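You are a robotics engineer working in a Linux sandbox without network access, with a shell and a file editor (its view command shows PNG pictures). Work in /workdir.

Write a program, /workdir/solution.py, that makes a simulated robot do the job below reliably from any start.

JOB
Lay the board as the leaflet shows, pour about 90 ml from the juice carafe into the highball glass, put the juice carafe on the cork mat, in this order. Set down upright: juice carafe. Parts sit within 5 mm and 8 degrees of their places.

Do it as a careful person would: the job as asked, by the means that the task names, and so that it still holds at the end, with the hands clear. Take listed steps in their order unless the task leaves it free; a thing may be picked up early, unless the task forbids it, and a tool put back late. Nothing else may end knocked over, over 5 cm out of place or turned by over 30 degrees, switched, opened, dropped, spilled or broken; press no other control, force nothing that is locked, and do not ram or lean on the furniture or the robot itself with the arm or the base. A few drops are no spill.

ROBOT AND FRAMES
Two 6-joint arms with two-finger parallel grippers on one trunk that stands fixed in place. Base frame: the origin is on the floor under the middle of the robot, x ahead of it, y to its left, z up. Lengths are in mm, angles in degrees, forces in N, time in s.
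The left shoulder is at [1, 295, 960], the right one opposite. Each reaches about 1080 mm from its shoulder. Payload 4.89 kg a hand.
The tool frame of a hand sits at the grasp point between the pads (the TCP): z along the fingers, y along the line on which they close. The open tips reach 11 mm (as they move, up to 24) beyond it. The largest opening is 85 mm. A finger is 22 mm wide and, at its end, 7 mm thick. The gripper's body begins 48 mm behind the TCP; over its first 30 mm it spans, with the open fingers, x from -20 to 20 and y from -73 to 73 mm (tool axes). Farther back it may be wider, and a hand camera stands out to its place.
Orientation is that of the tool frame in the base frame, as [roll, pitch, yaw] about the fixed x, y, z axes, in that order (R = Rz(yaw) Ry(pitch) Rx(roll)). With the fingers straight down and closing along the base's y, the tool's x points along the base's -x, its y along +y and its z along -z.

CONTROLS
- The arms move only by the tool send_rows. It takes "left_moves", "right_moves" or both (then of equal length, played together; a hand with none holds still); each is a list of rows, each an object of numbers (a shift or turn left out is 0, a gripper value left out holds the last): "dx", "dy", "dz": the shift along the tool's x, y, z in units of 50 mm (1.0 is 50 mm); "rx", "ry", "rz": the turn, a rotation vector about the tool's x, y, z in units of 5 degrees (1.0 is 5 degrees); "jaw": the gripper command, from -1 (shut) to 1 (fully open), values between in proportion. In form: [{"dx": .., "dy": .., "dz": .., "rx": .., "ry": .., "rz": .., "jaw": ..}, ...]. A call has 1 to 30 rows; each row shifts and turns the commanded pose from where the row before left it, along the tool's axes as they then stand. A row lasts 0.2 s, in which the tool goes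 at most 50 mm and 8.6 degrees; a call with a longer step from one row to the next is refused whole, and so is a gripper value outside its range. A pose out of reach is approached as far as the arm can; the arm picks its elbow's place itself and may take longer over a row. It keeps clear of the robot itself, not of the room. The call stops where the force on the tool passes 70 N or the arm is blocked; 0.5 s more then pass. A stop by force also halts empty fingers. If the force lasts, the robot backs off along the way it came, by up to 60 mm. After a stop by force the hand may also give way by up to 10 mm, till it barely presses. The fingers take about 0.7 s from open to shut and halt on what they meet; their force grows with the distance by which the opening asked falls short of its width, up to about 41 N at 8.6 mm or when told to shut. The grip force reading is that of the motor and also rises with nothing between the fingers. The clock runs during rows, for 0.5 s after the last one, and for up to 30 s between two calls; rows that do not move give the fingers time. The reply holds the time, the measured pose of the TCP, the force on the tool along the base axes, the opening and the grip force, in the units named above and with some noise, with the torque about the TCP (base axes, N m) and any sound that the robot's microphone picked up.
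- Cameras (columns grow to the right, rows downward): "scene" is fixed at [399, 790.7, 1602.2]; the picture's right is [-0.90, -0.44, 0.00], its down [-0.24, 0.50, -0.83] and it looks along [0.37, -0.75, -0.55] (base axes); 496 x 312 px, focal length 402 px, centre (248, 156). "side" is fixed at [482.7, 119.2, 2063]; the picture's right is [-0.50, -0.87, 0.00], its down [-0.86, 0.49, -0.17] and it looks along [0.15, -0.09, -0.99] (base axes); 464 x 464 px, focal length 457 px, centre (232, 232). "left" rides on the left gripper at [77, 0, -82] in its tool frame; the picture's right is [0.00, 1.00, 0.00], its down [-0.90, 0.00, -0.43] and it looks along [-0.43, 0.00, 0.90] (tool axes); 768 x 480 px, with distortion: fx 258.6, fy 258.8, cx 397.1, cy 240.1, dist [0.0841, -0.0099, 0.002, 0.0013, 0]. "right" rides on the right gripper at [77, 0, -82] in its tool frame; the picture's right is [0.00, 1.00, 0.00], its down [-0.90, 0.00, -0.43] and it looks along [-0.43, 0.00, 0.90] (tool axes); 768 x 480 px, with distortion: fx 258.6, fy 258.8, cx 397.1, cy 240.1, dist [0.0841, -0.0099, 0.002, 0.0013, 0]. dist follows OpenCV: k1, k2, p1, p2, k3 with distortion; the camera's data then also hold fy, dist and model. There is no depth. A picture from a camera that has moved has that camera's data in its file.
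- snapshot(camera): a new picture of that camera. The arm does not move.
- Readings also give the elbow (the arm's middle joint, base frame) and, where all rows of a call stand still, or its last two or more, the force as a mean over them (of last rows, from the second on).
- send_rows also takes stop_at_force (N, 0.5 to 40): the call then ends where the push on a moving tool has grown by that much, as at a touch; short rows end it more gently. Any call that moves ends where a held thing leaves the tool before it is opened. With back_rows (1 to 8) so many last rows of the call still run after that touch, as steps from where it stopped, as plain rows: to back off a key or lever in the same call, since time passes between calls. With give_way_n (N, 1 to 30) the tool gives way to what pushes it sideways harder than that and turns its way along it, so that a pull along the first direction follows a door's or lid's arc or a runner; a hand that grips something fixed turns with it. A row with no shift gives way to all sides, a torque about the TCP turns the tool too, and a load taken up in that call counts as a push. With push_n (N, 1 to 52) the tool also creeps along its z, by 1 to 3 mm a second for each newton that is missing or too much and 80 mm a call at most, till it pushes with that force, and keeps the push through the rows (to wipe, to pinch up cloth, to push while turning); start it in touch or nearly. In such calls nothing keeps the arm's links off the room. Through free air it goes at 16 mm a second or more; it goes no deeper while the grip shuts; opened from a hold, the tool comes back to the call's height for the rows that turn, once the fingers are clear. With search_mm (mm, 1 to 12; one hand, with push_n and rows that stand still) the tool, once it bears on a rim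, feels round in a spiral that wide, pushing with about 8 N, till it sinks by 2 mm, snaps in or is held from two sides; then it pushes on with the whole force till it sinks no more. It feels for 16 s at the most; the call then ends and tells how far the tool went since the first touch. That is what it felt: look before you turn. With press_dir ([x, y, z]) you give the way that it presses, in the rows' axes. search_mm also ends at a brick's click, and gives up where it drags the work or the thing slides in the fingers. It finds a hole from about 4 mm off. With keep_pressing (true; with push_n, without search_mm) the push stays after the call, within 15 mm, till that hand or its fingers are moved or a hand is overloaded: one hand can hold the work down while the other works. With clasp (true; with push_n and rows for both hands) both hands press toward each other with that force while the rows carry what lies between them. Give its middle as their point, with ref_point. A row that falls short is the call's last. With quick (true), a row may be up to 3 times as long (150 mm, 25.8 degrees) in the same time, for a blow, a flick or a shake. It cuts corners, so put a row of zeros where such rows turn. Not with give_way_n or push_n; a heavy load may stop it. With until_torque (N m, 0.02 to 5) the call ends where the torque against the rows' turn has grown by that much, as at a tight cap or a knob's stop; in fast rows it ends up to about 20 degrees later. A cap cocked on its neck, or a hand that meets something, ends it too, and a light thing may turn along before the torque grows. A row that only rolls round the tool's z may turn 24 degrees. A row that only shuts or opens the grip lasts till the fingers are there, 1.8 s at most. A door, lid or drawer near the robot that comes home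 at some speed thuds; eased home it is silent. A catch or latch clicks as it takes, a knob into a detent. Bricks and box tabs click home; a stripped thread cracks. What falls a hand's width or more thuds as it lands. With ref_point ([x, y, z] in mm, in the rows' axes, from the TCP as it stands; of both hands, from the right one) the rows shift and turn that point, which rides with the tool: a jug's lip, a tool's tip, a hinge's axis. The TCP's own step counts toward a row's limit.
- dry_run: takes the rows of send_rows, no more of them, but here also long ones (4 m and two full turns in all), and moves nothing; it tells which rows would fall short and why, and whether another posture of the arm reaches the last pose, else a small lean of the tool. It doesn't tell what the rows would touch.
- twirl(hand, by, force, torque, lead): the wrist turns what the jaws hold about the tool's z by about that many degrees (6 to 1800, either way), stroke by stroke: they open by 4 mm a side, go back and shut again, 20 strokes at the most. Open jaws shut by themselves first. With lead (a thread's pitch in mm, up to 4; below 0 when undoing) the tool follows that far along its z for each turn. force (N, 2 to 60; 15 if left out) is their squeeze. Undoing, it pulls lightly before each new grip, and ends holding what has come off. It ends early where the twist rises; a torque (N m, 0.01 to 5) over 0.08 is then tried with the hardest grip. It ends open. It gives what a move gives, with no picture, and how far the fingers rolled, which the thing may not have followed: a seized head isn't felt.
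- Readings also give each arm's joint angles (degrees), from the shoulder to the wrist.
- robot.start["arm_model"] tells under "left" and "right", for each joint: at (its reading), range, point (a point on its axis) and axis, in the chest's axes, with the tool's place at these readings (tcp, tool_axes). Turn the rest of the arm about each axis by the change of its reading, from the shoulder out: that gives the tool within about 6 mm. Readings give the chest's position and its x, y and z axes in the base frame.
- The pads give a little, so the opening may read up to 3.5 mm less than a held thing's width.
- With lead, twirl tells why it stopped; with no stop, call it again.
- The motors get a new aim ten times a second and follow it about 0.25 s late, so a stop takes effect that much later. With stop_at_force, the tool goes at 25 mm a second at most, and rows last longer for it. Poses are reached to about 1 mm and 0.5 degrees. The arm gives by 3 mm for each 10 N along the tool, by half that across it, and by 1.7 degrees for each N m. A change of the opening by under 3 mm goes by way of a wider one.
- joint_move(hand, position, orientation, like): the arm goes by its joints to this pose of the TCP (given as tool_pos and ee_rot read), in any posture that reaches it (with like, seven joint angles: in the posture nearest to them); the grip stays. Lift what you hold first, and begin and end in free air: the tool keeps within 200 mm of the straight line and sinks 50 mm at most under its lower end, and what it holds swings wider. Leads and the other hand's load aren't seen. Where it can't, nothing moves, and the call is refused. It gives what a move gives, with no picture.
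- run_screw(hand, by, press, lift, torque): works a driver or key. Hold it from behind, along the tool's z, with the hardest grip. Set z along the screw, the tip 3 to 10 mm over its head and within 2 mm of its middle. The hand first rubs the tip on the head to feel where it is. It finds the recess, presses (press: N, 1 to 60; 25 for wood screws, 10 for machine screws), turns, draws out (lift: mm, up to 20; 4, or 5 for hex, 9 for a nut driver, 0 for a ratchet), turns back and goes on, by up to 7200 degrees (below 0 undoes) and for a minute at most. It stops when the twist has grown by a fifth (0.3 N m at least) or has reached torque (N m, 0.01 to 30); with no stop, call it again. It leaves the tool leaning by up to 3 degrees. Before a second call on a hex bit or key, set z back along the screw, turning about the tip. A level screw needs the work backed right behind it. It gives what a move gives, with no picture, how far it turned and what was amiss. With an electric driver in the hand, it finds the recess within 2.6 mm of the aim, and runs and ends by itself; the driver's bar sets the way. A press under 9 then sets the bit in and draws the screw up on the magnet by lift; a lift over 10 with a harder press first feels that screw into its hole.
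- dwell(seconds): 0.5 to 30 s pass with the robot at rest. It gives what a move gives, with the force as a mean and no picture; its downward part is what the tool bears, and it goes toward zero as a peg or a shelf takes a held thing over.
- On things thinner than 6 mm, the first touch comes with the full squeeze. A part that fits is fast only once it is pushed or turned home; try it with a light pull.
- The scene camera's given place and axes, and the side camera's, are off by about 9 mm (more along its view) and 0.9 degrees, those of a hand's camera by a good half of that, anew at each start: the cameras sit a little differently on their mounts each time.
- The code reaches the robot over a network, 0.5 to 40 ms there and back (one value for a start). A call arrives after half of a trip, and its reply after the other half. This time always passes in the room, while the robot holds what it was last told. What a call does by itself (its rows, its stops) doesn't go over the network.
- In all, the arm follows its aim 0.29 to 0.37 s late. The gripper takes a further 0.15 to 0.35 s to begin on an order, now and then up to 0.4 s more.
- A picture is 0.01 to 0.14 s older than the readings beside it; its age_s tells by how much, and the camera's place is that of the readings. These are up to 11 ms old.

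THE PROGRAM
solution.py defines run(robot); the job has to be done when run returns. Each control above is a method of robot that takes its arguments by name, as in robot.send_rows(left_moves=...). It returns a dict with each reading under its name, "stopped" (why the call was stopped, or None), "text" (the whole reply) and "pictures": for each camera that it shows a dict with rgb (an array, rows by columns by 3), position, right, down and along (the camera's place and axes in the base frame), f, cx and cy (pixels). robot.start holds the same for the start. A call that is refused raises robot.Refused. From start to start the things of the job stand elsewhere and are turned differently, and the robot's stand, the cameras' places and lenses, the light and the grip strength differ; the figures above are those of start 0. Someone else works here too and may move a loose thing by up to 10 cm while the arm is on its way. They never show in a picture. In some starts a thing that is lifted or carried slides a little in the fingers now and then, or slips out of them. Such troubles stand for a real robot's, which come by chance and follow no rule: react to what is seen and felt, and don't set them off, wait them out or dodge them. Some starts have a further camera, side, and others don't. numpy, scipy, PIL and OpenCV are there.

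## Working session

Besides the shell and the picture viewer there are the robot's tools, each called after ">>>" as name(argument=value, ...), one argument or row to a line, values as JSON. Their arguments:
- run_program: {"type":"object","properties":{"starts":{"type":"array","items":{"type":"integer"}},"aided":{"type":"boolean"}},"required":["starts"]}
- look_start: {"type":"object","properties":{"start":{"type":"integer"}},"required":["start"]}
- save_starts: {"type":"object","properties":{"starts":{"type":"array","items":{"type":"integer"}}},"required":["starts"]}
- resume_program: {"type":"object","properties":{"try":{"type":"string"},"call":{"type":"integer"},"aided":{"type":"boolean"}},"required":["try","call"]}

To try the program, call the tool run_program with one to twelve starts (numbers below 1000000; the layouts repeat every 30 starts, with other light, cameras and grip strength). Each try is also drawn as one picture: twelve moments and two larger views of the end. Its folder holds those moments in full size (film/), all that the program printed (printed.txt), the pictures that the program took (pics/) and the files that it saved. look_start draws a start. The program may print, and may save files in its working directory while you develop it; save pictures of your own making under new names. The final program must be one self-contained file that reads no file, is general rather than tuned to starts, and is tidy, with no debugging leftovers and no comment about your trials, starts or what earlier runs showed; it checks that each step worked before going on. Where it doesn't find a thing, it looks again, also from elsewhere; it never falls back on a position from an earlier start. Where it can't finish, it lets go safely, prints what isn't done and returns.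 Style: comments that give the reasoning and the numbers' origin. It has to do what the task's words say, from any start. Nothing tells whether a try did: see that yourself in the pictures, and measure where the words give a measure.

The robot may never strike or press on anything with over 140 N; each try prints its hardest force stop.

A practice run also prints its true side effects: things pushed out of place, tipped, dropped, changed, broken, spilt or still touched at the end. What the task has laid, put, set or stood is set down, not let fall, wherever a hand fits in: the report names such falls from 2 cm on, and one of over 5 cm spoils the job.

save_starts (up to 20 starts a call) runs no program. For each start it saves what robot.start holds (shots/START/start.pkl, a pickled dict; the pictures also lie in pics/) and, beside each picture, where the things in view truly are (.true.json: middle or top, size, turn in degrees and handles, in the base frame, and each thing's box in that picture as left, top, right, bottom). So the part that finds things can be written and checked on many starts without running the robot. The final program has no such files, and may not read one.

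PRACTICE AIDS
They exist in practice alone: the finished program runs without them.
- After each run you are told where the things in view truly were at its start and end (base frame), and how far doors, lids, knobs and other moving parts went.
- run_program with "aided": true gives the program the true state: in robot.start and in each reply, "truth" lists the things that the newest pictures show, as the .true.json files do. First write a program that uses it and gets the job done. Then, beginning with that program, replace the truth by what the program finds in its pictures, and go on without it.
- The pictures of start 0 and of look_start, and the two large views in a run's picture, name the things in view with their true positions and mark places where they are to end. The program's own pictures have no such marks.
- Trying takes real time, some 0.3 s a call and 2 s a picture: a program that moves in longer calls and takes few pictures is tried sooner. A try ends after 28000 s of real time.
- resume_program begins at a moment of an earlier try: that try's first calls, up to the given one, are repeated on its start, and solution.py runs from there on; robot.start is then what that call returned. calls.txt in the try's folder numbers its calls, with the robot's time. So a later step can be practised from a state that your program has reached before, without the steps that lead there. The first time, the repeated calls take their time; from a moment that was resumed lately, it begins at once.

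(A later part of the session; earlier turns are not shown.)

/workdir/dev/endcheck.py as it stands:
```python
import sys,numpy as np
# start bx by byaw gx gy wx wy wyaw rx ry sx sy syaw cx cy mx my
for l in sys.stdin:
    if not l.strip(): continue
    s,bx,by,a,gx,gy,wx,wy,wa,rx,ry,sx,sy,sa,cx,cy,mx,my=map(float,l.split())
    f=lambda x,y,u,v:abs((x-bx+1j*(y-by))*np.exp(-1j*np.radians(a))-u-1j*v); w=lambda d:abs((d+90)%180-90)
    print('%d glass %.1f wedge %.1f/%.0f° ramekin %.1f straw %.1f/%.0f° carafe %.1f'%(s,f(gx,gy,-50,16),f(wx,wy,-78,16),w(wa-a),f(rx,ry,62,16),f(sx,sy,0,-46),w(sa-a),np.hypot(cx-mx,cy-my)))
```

```bash
cd /workdir; cat > /tmp/e42.txt <<E
360 723 -27 149 759 -66 783 -79 -31 662 -10 746 14 -30 720 -260 720 -260
361 713 92 -101 740 138 744 165 -101 716 28 667 102 -101 719 -259 720 -260
362 663 -40 91 649 -91 650 -118 -90 646 21 709 -41 -89 720 -410 720 -410
363 714 6 -179 765 -9 792 -9 -180 653 -10 714 52 1 720 -258 720 -260
364 727 25 -168 780 20 807 26 -168 669 -4 718 70 12 720 -261 720 -260
365 770 -12 -99 793 36 797 64 -98 777 -74 725 -5 82 719 -261 720 -260
366 735 -77 -79 740 -23 735 4 -81 763 -134 689 -86 -79 720 -311 720 -310
367 772 -196 -90 789 -147 789 -119 -89 789 -258 727 -196 -90 720 -409 720 -410
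368 686 -32 179 738 -48 765 -48 -2 624 -47 688 13 -1 720 -261 720 -260
369 723 -136 -77 728 -83 722 -56 -77 753 -192 678 -146 -77 718 -361 720 -360
E
python3 dev/endcheck.py < /tmp/e42.txt; awk '{print $1,$5,$6}' /tmp/e42.txt | python3 dev/endpics.py; ls runs/042_start361; tail -130 runs/042_start361/calls.txt | cut -c1-200 | head -100
```

```text
360 glass 1.5 wedge 2.3/0° ramekin 1.3 straw 1.7/1° carafe 0.0
361 glass 1.8 wedge 0.7/0° ramekin 0.9 straw 1.5/0° carafe 1.4
362 glass 1.3 wedge 1.7/1° ramekin 0.7 straw 1.8/0° carafe 0.0
363 glass 0.7 wedge 0.5/1° ramekin 1.3 straw 0.8/0° carafe 2.0
364 glass 0.8 wedge 0.6/0° ramekin 0.8 straw 0.6/0° carafe 1.0
365 glass 1.3 wedge 1.8/1° ramekin 2.0 straw 0.5/1° carafe 1.4
366 glass 2.2 wedge 1.6/2° ramekin 0.9 straw 0.9/0° carafe 1.0
367 glass 1.4 wedge 1.4/1° ramekin 1.0 straw 1.0/0° carafe 1.0
368 glass 2.4 wedge 1.9/1° ramekin 0.3 straw 1.6/0° carafe 1.0
369 glass 0.9 wedge 1.0/0° ramekin 0.9 straw 0.4/0° carafe 2.2
calls.txt
film
film.png
pics
printed.txt
solution.py
225 458.5 s send_rows
226 460.0 s send_rows
227 460.8 s send_rows
228 460.8 s snapshot
229 464.1 s send_rows
230 465.5 s send_rows
231 466.4 s send_rows
232 466.4 s snapshot
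233 470.9 s send_rows
234 472.3 s send_rows
235 473.1 s send_rows
236 473.1 s snapshot
237 476.4 s send_rows
238 477.9 s send_rows
239 478.7 s send_rows
240 478.7 s snapshot
241 480.8 s send_rows
242 485.0 s send_rows
243 485.9 s send_rows
244 485.9 s snapshot
245 487.8 s send_rows
246 494.4 s send_rows
247 497.3 s send_rows
248 500.9 s send_rows
249 501.7 s send_rows
250 507.2 s send_rows
251 508.0 s send_rows
252 509.5 s send_rows
253 510.3 s send_rows
254 510.3 s snapshot
255 513.5 s send_rows
256 515.0 s send_rows
257 515.8 s send_rows
258 515.8 s snapshot
259 520.2 s send_rows
260 521.6 s send_rows
261 522.5 s send_rows
262 522.5 s snapshot
263 525.8 s send_rows
264 526.6 s send_rows
265 526.6 s snapshot
266 531.6 s send_rows
267 532.5 s send_rows
268 532.5 s snapshot
269 534.8 s send_rows
270 538.1 s send_rows
271 539.3 s send_rows
272 541.6 s send_rows
273 542.4 s send_rows
274 542.4 s snapshot
275 547.9 s send_rows
276 549.5 s send_rows
277 552.4 s send_rows
278 553.2 s send_rows
279 553.2 s snapshot
280 554.6 s send_rows
281 559.5 s send_rows
282 561.6 s send_rows
283 562.4 s send_rows
284 564.6 s send_rows
285 568.4 s send_rows
286 569.2 s send_rows
287 569.2 s snapshot
288 571.7 s send_rows
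289 573.1 s send_rows
290 574.0 s send_rows
291 574.0 s snapshot
292 577.2 s send_rows
293 578.7 s send_rows
294 579.5 s send_rows
295 579.5 s snapshot
296 583.8 s send_rows
297 585.3 s send_rows
298 586.1 s send_rows
299 586.1 s snapshot
300 589.2 s send_rows
301 594.1 s send_rows
302 594.9 s send_rows
303 594.9 s snapshot
304 596.4 s send_rows
305 602.9 s send_rows
306 606.5 s send_rows
307 607.4 s send_rows
308 613.0 s send_rows
309 613.9 s send_rows
310 615.3 s send_rows
311 616.1 s send_rows
312 616.1 s snapshot
313 619.6 s send_rows
314 621.1 s send_rows
315 621.9 s send_rows
316 621.9 s snapshot
317 626.5 s send_rows
318 627.9 s send_rows
319 628.8 s send_rows
320 628.8 s snapshot
321 634.1 s send_rows
322 634.9 s send_rows
323 634.9 s snapshot
324 639.3 s send_rows
```

View /workdir/v/show.png

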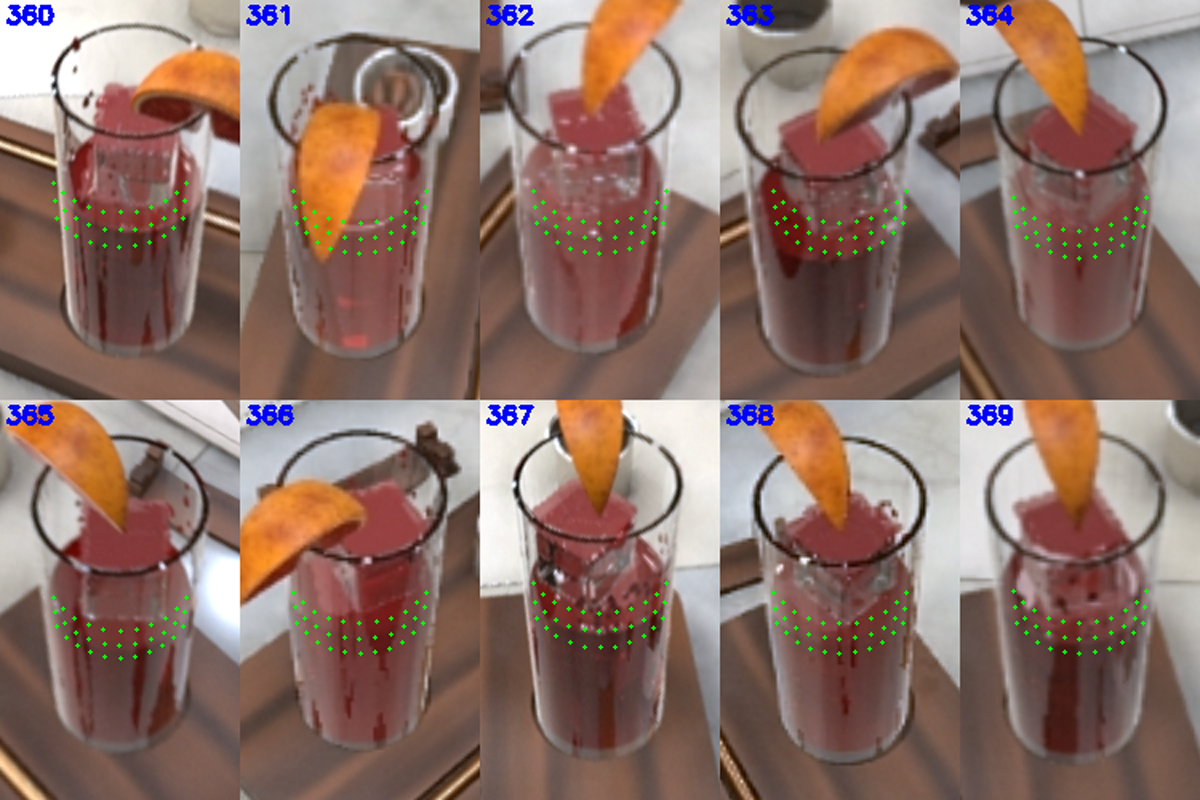

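```bash
cd /workdir; cat dev/parts/1* dev/parts/2*
```

```text
"""Lay the serving board as the leaflet shows, pour 90 ml of juice, put the carafe on the mat.

The leaflet's steps: the highball glass into the larger recess, four ice cubes into the glass,
the orange wedge onto the rim (pointing at the board's nearer end), the almond ramekin into the
smaller recess, the straw into the groove.

The hand cameras are calibrated on the veins of the marble, and every thing is found by fitting
its known shape to their pictures. Each grip is chosen among many for reach and clearance, the
thing and its place are looked at again just before they are touched, and each step is checked.
Lengths are in mm, angles in degrees, forces in N; a pose is a 4 x 4 matrix in the base frame.
"""
from collections import Counter, namedtuple
from contextlib import suppress
from copy import copy
from functools import cached_property, lru_cache
from itertools import combinations, product

import cv2
import numpy as np
from scipy.optimize import least_squares
from scipy.spatial import ConvexHull
from scipy.spatial.transform import Rotation

HANDS = ("left", "right")
UP = np.array([0.0, 0.0, 1.0])
CUBES, POUR_ML = 4, 90.0

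# The furniture and the things, as measured in calibrated close-ups and by touch.
COUNTER = 945.0                  # height of the counter's top
WORK_RADIUS = 580.0              # the counter is searched this far around the board
BOARD = (240.0, 130.0, 22.0)
SEAT = 15.0                      # floors of the recesses and the groove, over the counter
GLASS_SEAT, GLASS_SEAT_R = (-50.0, 16.0), 31.4      # in the board's frame
RAMEKIN_SEAT, RAMEKIN_SEAT_R = (62.0, 16.0), 27.8
GROOVE, GROOVE_SIZE = (0.0, -46.0), (187.0, 12.0)
MAT = (100.0, 100.0, 5.0)
PAN, PAN_FLOOR = (150.0, 150.0, 26.0), 4.0
REST = (120.0, 28.0, 21.0)
STRAW_LENGTH, STRAW_R, STRAW_ON_REST = 180.0, 4.0, 20.0
CUBE = 28.0
GLASS_FLOOR = 12.0               # the thickness of the glass's base
WEDGE = (58.0, 23.0, 31.0)       # along its straight edge, across the peel, edge to peel
WEDGE_LYING = 69.0               # its roll when it lies on a cut face
WEDGE_UPTURNED = 169.5           # and when it rests on its peel
NOTCH = 17.5                     # how deep a rim goes into the wedge
SPOUT = 36.0                     # the carafe's lip, from its axis
CARAFE_BORE = 25.8               # its inner radius
LEAFLET, LEAFLET_LEAN = (420.0, 306.0), 30.0
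ROUND = {                        # outer radius and height of what is round
    "glass": (29.5, 145.0), "carafe": (29.0, 145.0), "ramekin": (26.0, 34.0),
    "cup": (27.0, 40.0), "tumbler": (44.5, 115.0),
}


class Failed(Exception):
    """A step did not work; the message says what was seen or felt."""


class Lost(Exception):
    """Something is not to be found on the counter, from any side."""


# ---------------------------------------------------------------- poses

def shift(x=0.0, y=0.0, z=0.0):
    pose = np.eye(4)
    pose[:3, 3] = x, y, z
    return pose


def spin(vector):
    """The turn about a rotation vector."""
    pose = np.eye(4)
    pose[:3, :3] = cv2.Rodrigues(np.radians(np.asarray(vector, float)))[0]
    return pose


def turn(axis, angle):
    return spin(angle * np.eye(3)["xyz".index(axis)])


def placed(x, y, z, yaw=0.0):
    return shift(x, y, z) @ turn("z", yaw)


def raised(pose, height):
    return shift(z=height) @ pose


def apply(pose, points):
    return np.asarray(points, float) @ pose[:3, :3].T + pose[:3, 3]


def between(a, b):
    """Pose b in the frame of pose a."""
    return np.linalg.inv(a) @ b


def turn_of(pose):
    return Rotation.from_matrix(pose[:3, :3]).as_rotvec(degrees=True)


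def yaw_of(pose):
    return np.degrees(np.arctan2(pose[1, 0], pose[0, 0]))


def wrapped(angle, period=360.0):
    return (angle + period / 2) % period - period / 2


def length(vectors):
    return np.linalg.norm(vectors, axis=-1)


def apart(a, b):
    """Level distance between two poses."""
    return length(a[:2, 3] - b[:2, 3])


def sin(angle):
    return np.sin(np.radians(angle))


def cos(angle):
    return np.cos(np.radians(angle))


DOWN = np.diag([-1.0, 1.0, -1.0, 1.0])      # fingers down, closing along y, camera toward -x


def leaning(lean, yaw):
    """The tool turned by yaw, its fingers then swung toward the level vector lean."""
    return spin([lean[1], -lean[0], 0.0]) @ turn("z", yaw) @ DOWN


def lean_and_yaw(pose):
    level = pose[:2, 2]
    lean = level / max(length(level), 1e-9) * np.degrees(np.arctan2(length(level), -pose[2, 2]))
    return lean, yaw_of(spin([-lean[1], lean[0], 0.0]) @ pose @ DOWN)


# ---------------------------------------------------------------- the robot's shape

# From robot.start["arm_model"], turned back to all joints at zero.
UPPER_ARM, FOREARM, WRIST_SIDE, WRIST_LINK, TOOL_LENGTH = 425.0, 392.0, 134.0, 100.0, 242.0
# The joints' ranges, cut where the arm nears a stretched elbow or a straight wrist.
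JOINT_LOW = np.array([-120.0, -50.0, 7.0, -60.0, 18.0, -171.0])
JOINT_HIGH = np.array([120.0, 100.0, 152.0, 200.0, 162.0, 171.0])
SHOULDER_CORNER = (215.0, 72.0)  # of its housing: from the first joint's axis, and inward of the arm
REACH = 1040.0                   # on the counter, from the first joint's axis
WIDE_OPEN = 85.0
PAD_HALF = 11.0


def solve_arm(base, poses):
    """Joint angles (elbow up) for tool poses, and balls (x, y, z, radius) that cover the links.

    A pose beyond reach comes out with the elbow at 0, which is out of range."""
    side = np.sign(base[1])
    wrist = poses[:, :3, 3] - TOOL_LENGTH * poses[:, :3, 2] - base
    out = np.sqrt(np.maximum(wrist[:, 0] ** 2 + wrist[:, 1] ** 2 - WRIST_SIDE ** 2, 1.0))
    heading = np.arctan2(wrist[:, 1], wrist[:, 0]) + np.arctan2(side * WRIST_SIDE, out)
    ahead = np.stack([np.cos(heading), np.sin(heading), 0 * out], 1)
    left = np.cross(UP, ahead)
    in_plane = np.stack([ahead, left, UP + 0 * left], 1) @ poses[:, :3, :3]
    x, z = in_plane[:, :, 0].T, in_plane[:, :, 2].T
    bend = np.arccos(np.clip(-side * z[1], -1, 1))
    pitch = np.arctan2(-z[0], -z[2])
    c, s = np.cos(pitch), np.sin(pitch)
    roll = np.arctan2(np.cos(bend) * (s * x[0] + c * x[2]) - side * np.sin(bend) * x[1],
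                      s * x[2] - c * x[0])
    far, high = out - WRIST_LINK * c, wrist[:, 2] + WRIST_LINK * s
    elbow = np.arccos(np.clip((far ** 2 + high ** 2 - UPPER_ARM ** 2 - FOREARM ** 2)
                              / (2 * UPPER_ARM * FOREARM), -1, 1))
    shoulder = np.arctan2(far, high) - np.arctan2(FOREARM * np.sin(elbow),
                                                  UPPER_ARM + FOREARM * np.cos(elbow))
    joints = np.degrees(np.stack([-side * heading, shoulder, elbow,
                                  shoulder + elbow - pitch, bend, roll], 1))

    def point(forward, inward, up):
        return base + forward[:, None] * ahead - side * inward * left + up[:, None] * UP

    ef, eh = UPPER_ARM * np.sin(shoulder), UPPER_ARM * np.cos(shoulder)
    balls = [(point(k * ef, 138, k * eh), 62) for k in (0.6, 0.8, 1.0)]
    balls += [(point(ef + k * (far - ef), 7, eh + k * (high - eh)), 62 if k < 0.3 else 46)
              for k in np.linspace(0, 1, 9)]
    balls += [(point(far, inward, high), 48) for inward in (-15, 50, 95, WRIST_SIDE)]
    balls += [(point(far + k * c, WRIST_SIDE, high - k * s), 48) for k in (-20, 50)]
    return joints, np.stack([np.c_[p, np.full(len(p), r)] for p, r in balls], 1)


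def in_range(joints):
    return np.all((joints > JOINT_LOW) & (joints < JOINT_HIGH), -1)


def tip_reach(opening):
    """How far the fingertips stand beyond the TCP: they swing on links 57 mm long."""
    return np.sqrt(57.15 ** 2 - (opening / 2 - 5.5) ** 2) - 32.55


@lru_cache(maxsize=None)
def hand_balls(opening):
    """Balls (x, y, z, radius) in the tool frame: bare points on the fingers, coarser behind."""
    tip, pad = tip_reach(opening), opening / 2
    finger = [(x, pad + y, tip - z, 0) for x, y, z in
              product((-PAD_HALF, -4, 4, PAD_HALF), (0, 7.5), (0,))]
    finger += [(x, pad + y, tip - z, 0) for x, y, z in
               product((-PAD_HALF, PAD_HALF), (0, 7.5), (9, 18, 27, 36))]
    finger += [(x, pad + 14, tip - z, 0) for x, z in product((-7, 0, 7), (5, 15, 25, 35))]
    for x in (-8, 8):
        finger.append((x, pad + 12, tip - 48, 11))
        finger += [(x, pad + 21 + k * (40 - 0.85 * pad - 5), tip - 52 - k * (tip + 24), 13)
                   for k in (0, 0.33, 0.67, 1)]
    finger += [(0, 20, -68, 20), (0, 35, -90, 22)]
    body = [(0, 0, -68, 20), (82, 0, -96, 23), (55, 0, -112, 12), (-36, 0, -98, 25)]
    body += [(0, 0, -z, 43) for z in (120, 150, 180, 210, 240, 265)]
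    return np.vstack([finger, np.array(finger) * [1, -1, 1, 1], body])


def carried(poses, balls):
    """Balls given in the tool frame, at each of the poses."""
    centres = balls[:, :3] @ poses[:, :3, :3].transpose(0, 2, 1) + poses[:, None, :3, 3]
    return np.concatenate([centres, np.broadcast_to(balls[:, 3:], centres.shape[:2] + (1,))], 2)



# ---------------------------------------------------------------- the things' shapes
# A thing's frame sits under its middle, x along its length (the carafe's: toward the spout).
# The straw's sits at its centre, the wedge's on its straight edge with z toward the peel,
# and the leaflet's under its front edge with x pointing to its back.

def ring(radius, z, count=48, centre=(0.0, 0.0)):
    around = np.arange(count) * 360.0 / count
    return np.c_[radius * cos(around) + centre[0], radius * sin(around) + centre[1], z + 0 * around]


def corners(size):
    return np.array(list(product((-0.5, 0.5), (-0.5, 0.5), (0.0, 1.0)))) * size


def block(size, frame=np.eye(4)):
    """A function that gives the distance from a box standing on the frame's origin."""
    into, half = np.linalg.inv(frame @ shift(z=size[2] / 2)), np.array(size) / 2
    return lambda points: length(np.maximum(np.abs(apply(into, points)) - half, 0))


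def tube(radius, height, wall=2.0):
    """A function that gives the distance from an upright tube."""
    return lambda points: np.hypot(
        np.maximum(np.abs(length(points[..., :2]) - radius + wall / 2) - wall / 2, 0),
        np.maximum(points[..., 2] - height, 0))


BLOCKS = {                       # what is made of boxes: the size and the frame of each
    "board": [(BOARD, shift())], "mat": [(MAT, shift())], "cube": [([CUBE] * 3, shift())],
    "rest": [((*REST[:2], 8.0), shift())] + [((12.0, *REST[1:]), shift(x)) for x in (-50, 50)],
    "pan": [((5.0, *PAN[1:]), turn("z", a) @ shift(PAN[0] / 2 - 2.5)) for a in range(0, 360, 90)],
    "leaflet": [((60.0, *LEAFLET), turn("y", LEAFLET_LEAN) @ shift(30.0)),
                ((130.0, LEAFLET[0], 110.0), shift(130.0))],
}
PARTS = {                        # the convex pieces of each thing, as points on their surface
    "wedge": [np.array([(WEDGE[0] / 2 * cos(a), WEDGE[2] * sin(a) * cos(b), WEDGE[2] * sin(a) * sin(b))
                        for a in range(0, 181, 12)
                        for b in np.linspace(WEDGE_LYING, 180 - WEDGE_LYING, 4)])],
    "straw": [np.vstack([ring(STRAW_R, x, 6)[:, ::-1]
                         for x in np.linspace(-0.5, 0.5, 11) * STRAW_LENGTH])],
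    **{kind: [np.vstack([ring(radius, z, 16) for z in np.linspace(0, height, 2 + int(height // 30))])]
       for kind, (radius, height) in ROUND.items()},
    **{kind: [apply(frame, corners(size)) for size, frame in boxes] for kind, boxes in BLOCKS.items()},
}
SURFACE = {kind: np.vstack(parts) for kind, parts in PARTS.items()}
FACES = {kind: [np.unique(ConvexHull(part).equations.round(4), axis=0) for part in parts]
         for kind, parts in PARTS.items()}
SOLIDS = {
    "wedge": [block(WEDGE)],
    "straw": [block((STRAW_LENGTH, 2 * STRAW_R, 2 * STRAW_R), shift(z=-STRAW_R))],
    **{kind: [tube(*size)] for kind, size in ROUND.items()},
    **{kind: [block(*box) for box in boxes] for kind, boxes in BLOCKS.items()},
}


def resting(kind, attitude):
    """The pose at which a thing in this attitude touches level ground at height 0."""
    return raised(attitude, -apply(attitude, SURFACE[kind])[:, 2].min())


class Thing:
    """A thing as last seen; while it is held, in_hand is its pose in the tool frame."""

    def __init__(self, kind, pose, in_hand=None):
        self.kind, self.pose, self.in_hand = kind, pose, in_hand
        self.just_found = False

    def surface(self):
        return apply(self.pose, SURFACE[self.kind])

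    def local(self, points):
        return apply(np.linalg.inv(self.pose), points)

    def distance(self, points):
        return np.min([solid(self.local(points)) for solid in SOLIDS[self.kind]], 0)

    def hides(self, points, eye, beyond=0.0):
        """Whether it is in the line from the eye to each point, or within that much beyond."""
        eye, hidden = self.local(eye), np.zeros(len(points), bool)
        far = length(self.local(points) - eye)
        ways = (self.local(points) - eye) / far[:, None]
        for part, faces in zip(PARTS[self.kind], FACES[self.kind]):
            middle = part.mean(0) - eye
            close = middle @ middle - (ways @ middle) ** 2 < (length(part - part.mean(0)).max() + 4) ** 2
            closing = ways[close] @ faces[:, :3].T + 1e-9
            at = (2.0 - faces[:, :3] @ eye - faces[:, 3]) / closing      # each face, 2 mm farther out
            enters = np.where(closing < 0, at, 0).max(1)
            leaves = np.where(closing > 0, at, np.inf).min(1)
            hidden[close] |= enters < np.minimum(leaves, far[close] + beyond)
        return hidden
```

```bash
cd /workdir; cat dev/parts/3*
```

```text
# ---------------------------------------------------------------- cameras

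# Ranges of brightness, red over green and green over blue (see View.tones), sampled on the things.
COLOURS = {
    "wood": ((-1.7, -0.35), (0.09, 0.48), (-0.08, 0.26)),
    "cork": ((-0.95, -0.15), (0.18, 0.34), (0.26, 0.44)),
    "juice": ((-3.0, 0.0), (0.36, 9.0), (-0.3, 0.17)),
    "peel": ((-2.2, 0.2), (0.33, 1.2), (0.52, 9.0)),
    "almond": ((-2.2, -0.6), (0.3, 0.6), (0.18, 0.52)),
    "copper": ((-0.5, 0.6), (0.09, 0.32), (0.1, 0.36)),
    "china": ((-0.35, 0.4), (-0.08, 0.08), (-0.1, 0.08)),
    "steel": ((-2.0, -0.3), (-0.12, 0.16), (-0.15, 0.18)),
}


def blur(image, sigma):
    return cv2.GaussianBlur(np.asarray(image, np.float32), (0, 0), sigma)


def disc(radius):
    return cv2.getStructuringElement(cv2.MORPH_ELLIPSE, (2 * radius + 1, 2 * radius + 1))


def sample(image, pixels):
    """The image at pixels of any shape; zero outside it."""
    flat = pixels.reshape(-1, pixels.shape[-2], 2).astype(np.float32)
    values = cv2.remap(image, flat, None, cv2.INTER_LINEAR)
    return values.reshape(pixels.shape[:-1] + image.shape[2:])


def level_grid(low, high, z, step):
    """Points of a level plane, x along the first axis."""
    x, y = np.meshgrid(*[np.arange(a, b + step, step) for a, b in zip(low, high)], indexing="ij")
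    return np.stack([x, y, z + 0 * x], -1)


def edge_field(tones):
    """Edges as vectors at twice their angle, so that either side may be the darker one.

    Each is scaled by the strongest edge near it: faint glass counts as much as dark wood."""
    across, down = [cv2.Scharr(blur(tones, 0.6), cv2.CV_32F, *way) / 32 for way in ((1, 0), (0, 1))]
    xx, yy, xy = [blur(np.einsum("ijk,ijk->ij", a, b), 0.7)
                  for a, b in ((across, across), (down, down), (across, down))]
    floor = 3 * np.median(xx + yy) + 0.012 ** 2         # the grain, and the marble's clouds
    return np.dstack([yy - xx, -2 * xy]) / (cv2.dilate(xx + yy, disc(2)) + floor)[..., None]


def stated_pose(picture):
    pose = shift(*picture["position"])
    axes = np.c_[picture["right"], picture["down"], picture["along"]]
    pose[:3, :3] = Rotation.from_matrix(axes).as_matrix()
    return pose


class Camera:
    """A lens, the error of its stated place, and the colour in which it shows the marble."""

    def __init__(self, picture, tool=None):
        self.shape = picture["rgb"].shape[:2]
        self.focal = np.array([picture["f"], picture.get("fy", picture["f"])])
        self.centre = np.array([picture["cx"], picture["cy"]]) - 0.5    # stated from pixel corners
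        self.warp = np.array(picture.get("dist", np.zeros(5)), float)
        self.on_tool = None if tool is None else between(tool, stated_pose(picture))
        self.error = np.zeros(6)
        self.balance([picture["rgb"]])

    def balance(self, pictures):
        """The marble is the brightest large surface; the very brightest pixels mirror lamps."""
        logs = np.log(np.concatenate([rgb[::4, ::4].reshape(-1, 3) for rgb in pictures]) + 8.0)
        order = np.argsort(logs.sum(1))
        self.white = np.median(logs[order[int(0.65 * len(order)):int(0.92 * len(order))]], 0)

    def mount(self):
        return shift(*self.error[:3]) @ spin(self.error[3:])

    def pixels(self, points):
        """Project points given in the camera's frame, by OpenCV's lens model."""
        x, y = np.moveaxis(points[..., :2] / np.maximum(points[..., 2:], 1.0), -1, 0).clip(-4, 4)
        k1, k2, p1, p2, _ = self.warp
        r = np.minimum(x * x + y * y, 4.0)
        gain = 1 + k1 * r + k2 * r * r + 2 * p1 * y + 2 * p2 * x
        return np.stack([x * gain + p2 * r, y * gain + p1 * r], -1) * self.focal + self.centre

    def rays(self, pixels):
        flat = ((pixels - self.centre) / self.focal).reshape(-1, 1, 2)
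        ideal = cv2.undistortPointsIter(flat, np.eye(3), self.warp, None, None, (3, 20, 1e-7))
        return np.c_[ideal[:, 0], np.ones(len(flat))].reshape(pixels.shape[:-1] + (3,))

    def past_fingers(self, opening):
        """1 for the pixels that the gripper does not hide."""
        if self.on_tool is None:
            return np.ones(self.shape, np.float32)
        eye = self.on_tool @ self.mount()
        coarse = np.dstack(np.meshgrid(*[np.arange(1.5, n, 4) for n in self.shape[::-1]]))
        rays = self.rays(coarse) @ eye[:3, :3].T
        tip, pad = tip_reach(opening), opening / 2
        hidden = np.zeros(coarse.shape[:2], bool)
        for x in (-12, -6, 0, 6, 12):       # slices through finger, linkage and body
            hit = eye[:3, 3] + rays * ((x - eye[0, 3]) / np.minimum(rays[..., :1], -1e-3))
            out, back = np.abs(hit[..., 1]) - pad, tip - hit[..., 2]
            hidden |= (back > 3) & (out > -1) & (out < 14)
            hidden |= ((back > 37) & (out > (40 - back) * pad / 45)
                       & (out < 33 + (back - 43) * max(32 - pad, 0) / 38))
            hidden |= (back > tip + 46) & (out < 20)
        free = cv2.resize(np.float32(~hidden), self.shape[::-1]) > 0.99
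        return cv2.erode(np.float32(free), disc(2), borderValue=0)


class View:
    """One picture, with the maps that are drawn from it."""

    def __init__(self, camera, picture, tool=None, opening=WIDE_OPEN, load=None):
        self.camera, self.rgb = camera, picture["rgb"]
        # A hand camera's stated place strays by some 2 mm from the tool's measured pose.
        self.stated = stated_pose(picture) if tool is None else tool @ camera.on_tool
        self.opening, self.loads = opening, [Thing(load.kind, tool @ load.in_hand)] if load else []

    def pose(self):
        return self.stated @ self.camera.mount()

    def eye(self):
        return self.pose()[:3, 3]

    def local(self, points):
        return apply(np.linalg.inv(self.pose()), points)

    def pixels(self, points):
        return self.camera.pixels(self.local(points))

    def at(self, image, points):
        return sample(image, self.pixels(points))

    def grain(self, points):
        """Millimetres of a level surface to the pixel."""
        away = self.eye() - points
        return length(away) ** 2 / np.maximum(away[..., 2], 1.0) / self.camera.focal[0]

    @cached_property
    def free(self):
        return self.camera.past_fingers(self.opening)

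    @cached_property
    def tones(self):
        """Brightness, red over green, and green over blue, as logarithms, the marble's being 0."""
        red, green, blue = cv2.split(np.float32(np.log(self.rgb + 8.0) - self.camera.white))
        return (red + green + blue) / 3, blur(red - green, 0.8), blur(green - blue, 0.8)

    @cached_property
    def marble(self):
        bright, red, _ = self.tones
        return np.float32((bright > -0.55) & (np.abs(red) < 0.13)) * self.free

    @cached_property
    def edges(self):
        return edge_field(np.dstack(self.tones))

    @cached_property
    def colours(self):
        tones = np.dstack(self.tones)
        maps = {name: cv2.inRange(tones, *zip(*ranges)) for name, ranges in COLOURS.items()}
        # Peel and pulp are far warmer than marble or wood; pith, and pulp in glare, only a little.
        maps["fruit"] = np.uint8(255 * np.clip((tones[..., 1] + tones[..., 2] - 0.24) / 0.38, 0, 1))
        # Ice shows only by thin dark lines, where its edges mirror the dark room.
        bright = blur(self.tones[0], 0.6)
        ground = cv2.morphologyEx(bright, cv2.MORPH_CLOSE, disc(3))
        darker = np.clip((ground - bright - 0.035) / 0.12, 0, 1)
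        maps["streaks"] = np.uint8(255 * darker * (ground > -0.9))
        # In dim light the copper is as dark as wood, but for a bright line along it.
        shine = bright - cv2.morphologyEx(bright, cv2.MORPH_OPEN, disc(6))
        maps["copper"][(shine > 0.3) & (tones[..., 1] > 0.12) & (tones[..., 2] > 0.14)] = 255
        return maps

    def shows(self, points, things, beyond=0.0):
        """Which of the points neither the gripper, its load nor one of the things hides."""
        shown = self.at(self.free, points) > 0.99
        for thing in (*self.loads, *things):
            shown[shown] = ~thing.hides(points[shown], self.eye(), beyond)
        return shown

    def forget(self):
        """Drop the maps, after the camera has been calibrated."""
        self.__dict__ = {key: vars(self)[key] for key in ("camera", "rgb", "stated", "opening", "loads")}

    def of_load(self):
        """The same picture, for looking at the load instead of past it."""
        view = copy(self)
        view.loads = []
        return view


def veins(view, plane):
    """The marble's fine pattern as the view shows it on the plane, and where that is valid."""
    plain = cv2.erode(view.marble * (view.rgb.max(2) < 245), disc(3))
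    bright, valid = cv2.split(view.at(np.dstack([view.tones[0], plain]), plane))
    valid = np.float32((valid > 0.99) & (view.grain(plane) < 3.0))
    fine, wide = [blur(bright * valid, s) / (blur(valid, s) + 1e-4) for s in (1.5, 4.0)]
    detail = (fine - wide) * valid
    return np.tanh((detail - blur(detail, 5.0)) / 0.01) * valid, valid


def vein_matches(views, plane, reach, half=24):
    """Patches of marble found again in a second view: both views, both rays, and a weight."""
    for (a, (pattern_a, valid_a)), (b, (pattern_b, valid_b)) in combinations(
            [(k, veins(view, plane)) for k, view in enumerate(views)], 2):
        shared = cv2.blur(valid_a * valid_b, (2 * half + 1, 2 * half + 1))
        wide = half + reach
        for i, j in np.argwhere(shared[wide:-wide:32, wide:-wide:32] > 0.97) * 32 + wide:
            alike = cv2.matchTemplate(pattern_b[i - wide:i + wide + 1, j - wide:j + wide + 1],
                                      pattern_a[i - half:i + half + 1, j - half:j + half + 1],
                                      cv2.TM_CCOEFF_NORMED)
            u, v = np.unravel_index(alike.argmax(), alike.shape)
            if alike[u, v] < 0.55 or min(u, v) == 0 or max(u, v) == 2 * reach:
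                continue
            # A quadric through the peak gives its place between pixels, and how well it is pinned.
            peak = alike[u - 1:u + 2, v - 1:v + 2].astype(float)
            slope = np.array([peak[2, 1] - peak[0, 1], peak[1, 2] - peak[1, 0]]) / 2
            twist = (peak[0, 2] + peak[2, 0] - peak[0, 0] - peak[2, 2]) / 4
            bend = np.array([[3 * peak[1, 1] - peak[:, 1].sum(), twist],
                             [twist, 3 * peak[1, 1] - peak[1].sum()]])
            if np.linalg.eigvalsh(bend)[0] > 0.01:
                there = plane[i + u - reach, j + v - reach] + [*np.linalg.solve(bend, slope), 0]
                yield (a, b, views[a].local(plane[i, j]), views[b].local(there),
                       np.linalg.cholesky(bend / (0.3 * (1.1 - peak[1, 1]))).T)


def calibrate(views, area):
    """Find how the hand cameras truly sit: only then do all views agree on the marble's veins."""
    cameras = list(dict.fromkeys(view.camera for view in views))
    plane = level_grid(area.min(0)[:2], area.max(0)[:2], COUNTER, 1.0)
    likely = np.tile([4.0, 4.0, 4.0, 0.5, 0.5, 0.5], len(cameras))      # the stated errors

    def misfit(errors):
        for camera, error in zip(cameras, errors.reshape(-1, 6)):
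            camera.error = error.copy()
        poses = np.array([view.pose() for view in views])
        hits = []
        for index, rays in ((first, rays_first), (second, rays_second)):
            eyes, ways = poses[index, :3, 3], np.einsum("nij,nj->ni", poses[index, :3, :3], rays)
            hits.append(eyes[:, :2] + ways[:, :2] * (COUNTER - eyes[:, 2:]) / ways[:, 2:])
        return np.r_[np.einsum("nij,nj->ni", weights, hits[0] - hits[1]).ravel(),
                     0.1 * errors / likely]

    errors = np.concatenate([camera.error for camera in cameras])
    for reach in (20, 4):
        matches = list(vein_matches(views, plane, reach))
        if len(matches) < 40:
            return np.inf
        first, second, rays_first, rays_second, weights = map(np.array, zip(*matches))
        for loss in ("soft_l1", "cauchy"):
            errors = least_squares(misfit, errors, loss=loss, f_scale=0.4).x
        left_over = np.median(np.abs(misfit(errors)))
        for view in views:
            view.forget()
    return left_over


def front_edge(views, middle):
    """The counter's front edge: its normal, away from the robot, and its distance along that.

    It is the line with the most marble beyond it and the least before it."""
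    plane = level_grid(middle[:2] - WORK_RADIUS, middle[:2] + WORK_RADIUS, COUNTER, 7.0)
    seen, marble = cv2.split(sum(view.at(np.dstack([view.free, view.marble]), plane) for view in views))
    near = length(plane - middle) < WORK_RADIUS
    points, votes, lines = plane[near], ((seen - 2 * marble) / (seen + 0.5))[near], []
    for normal in [np.array([cos(yaw), sin(yaw), 0.0]) for yaw in range(-70, 71)]:
        order = np.argsort(points @ normal)
        gains = np.cumsum(votes[order])
        lines.append((gains.max(), normal, points[order[gains.argmax()]] @ normal))
    return max(lines, key=lambda line: line[0])[1:]


def work_area(views):
    """Points of the counter around the board, from the uncalibrated pictures of the start."""
    plane = level_grid((0, -1300), (1300, 1300), COUNTER, 10.0)
    seen, marble, wood = 0.1, 0.0, 0.0
    for view in views:
        bright, red, yellow = view.tones
        brown = (np.abs(bright + 0.85) < 0.45) & (np.abs(red - 0.28) < 0.2) & (yellow < red + 0.03)
        maps = view.at(np.dstack([view.free, view.marble, brown * view.free]), plane)
        seen, marble, wood = seen + maps[..., 0], marble + maps[..., 1], wood + maps[..., 2]
    # The board is a brown patch 130 mm wide with marble all round it.
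    around = (blur(marble, 14) - blur(marble, 7) / 4) / (blur(seen, 14) - blur(seen, 7) / 4)
    score = blur(wood / (seen + 0.5), 4) * around ** 2
    board = plane[np.unravel_index(score.argmax(), score.shape)]
    near = length(plane - board) < WORK_RADIUS
    slab = cv2.morphologyEx(np.uint8((marble / seen > 0.45) & near), cv2.MORPH_OPEN, disc(3))
    hull = cv2.convexHull(cv2.findNonZero(slab | (length(plane - board) < 250)))
    inside = (cv2.fillConvexPoly(slab, hull, 1) > 0) & near
    return plane[::4, ::4][inside[::4, ::4]]
```

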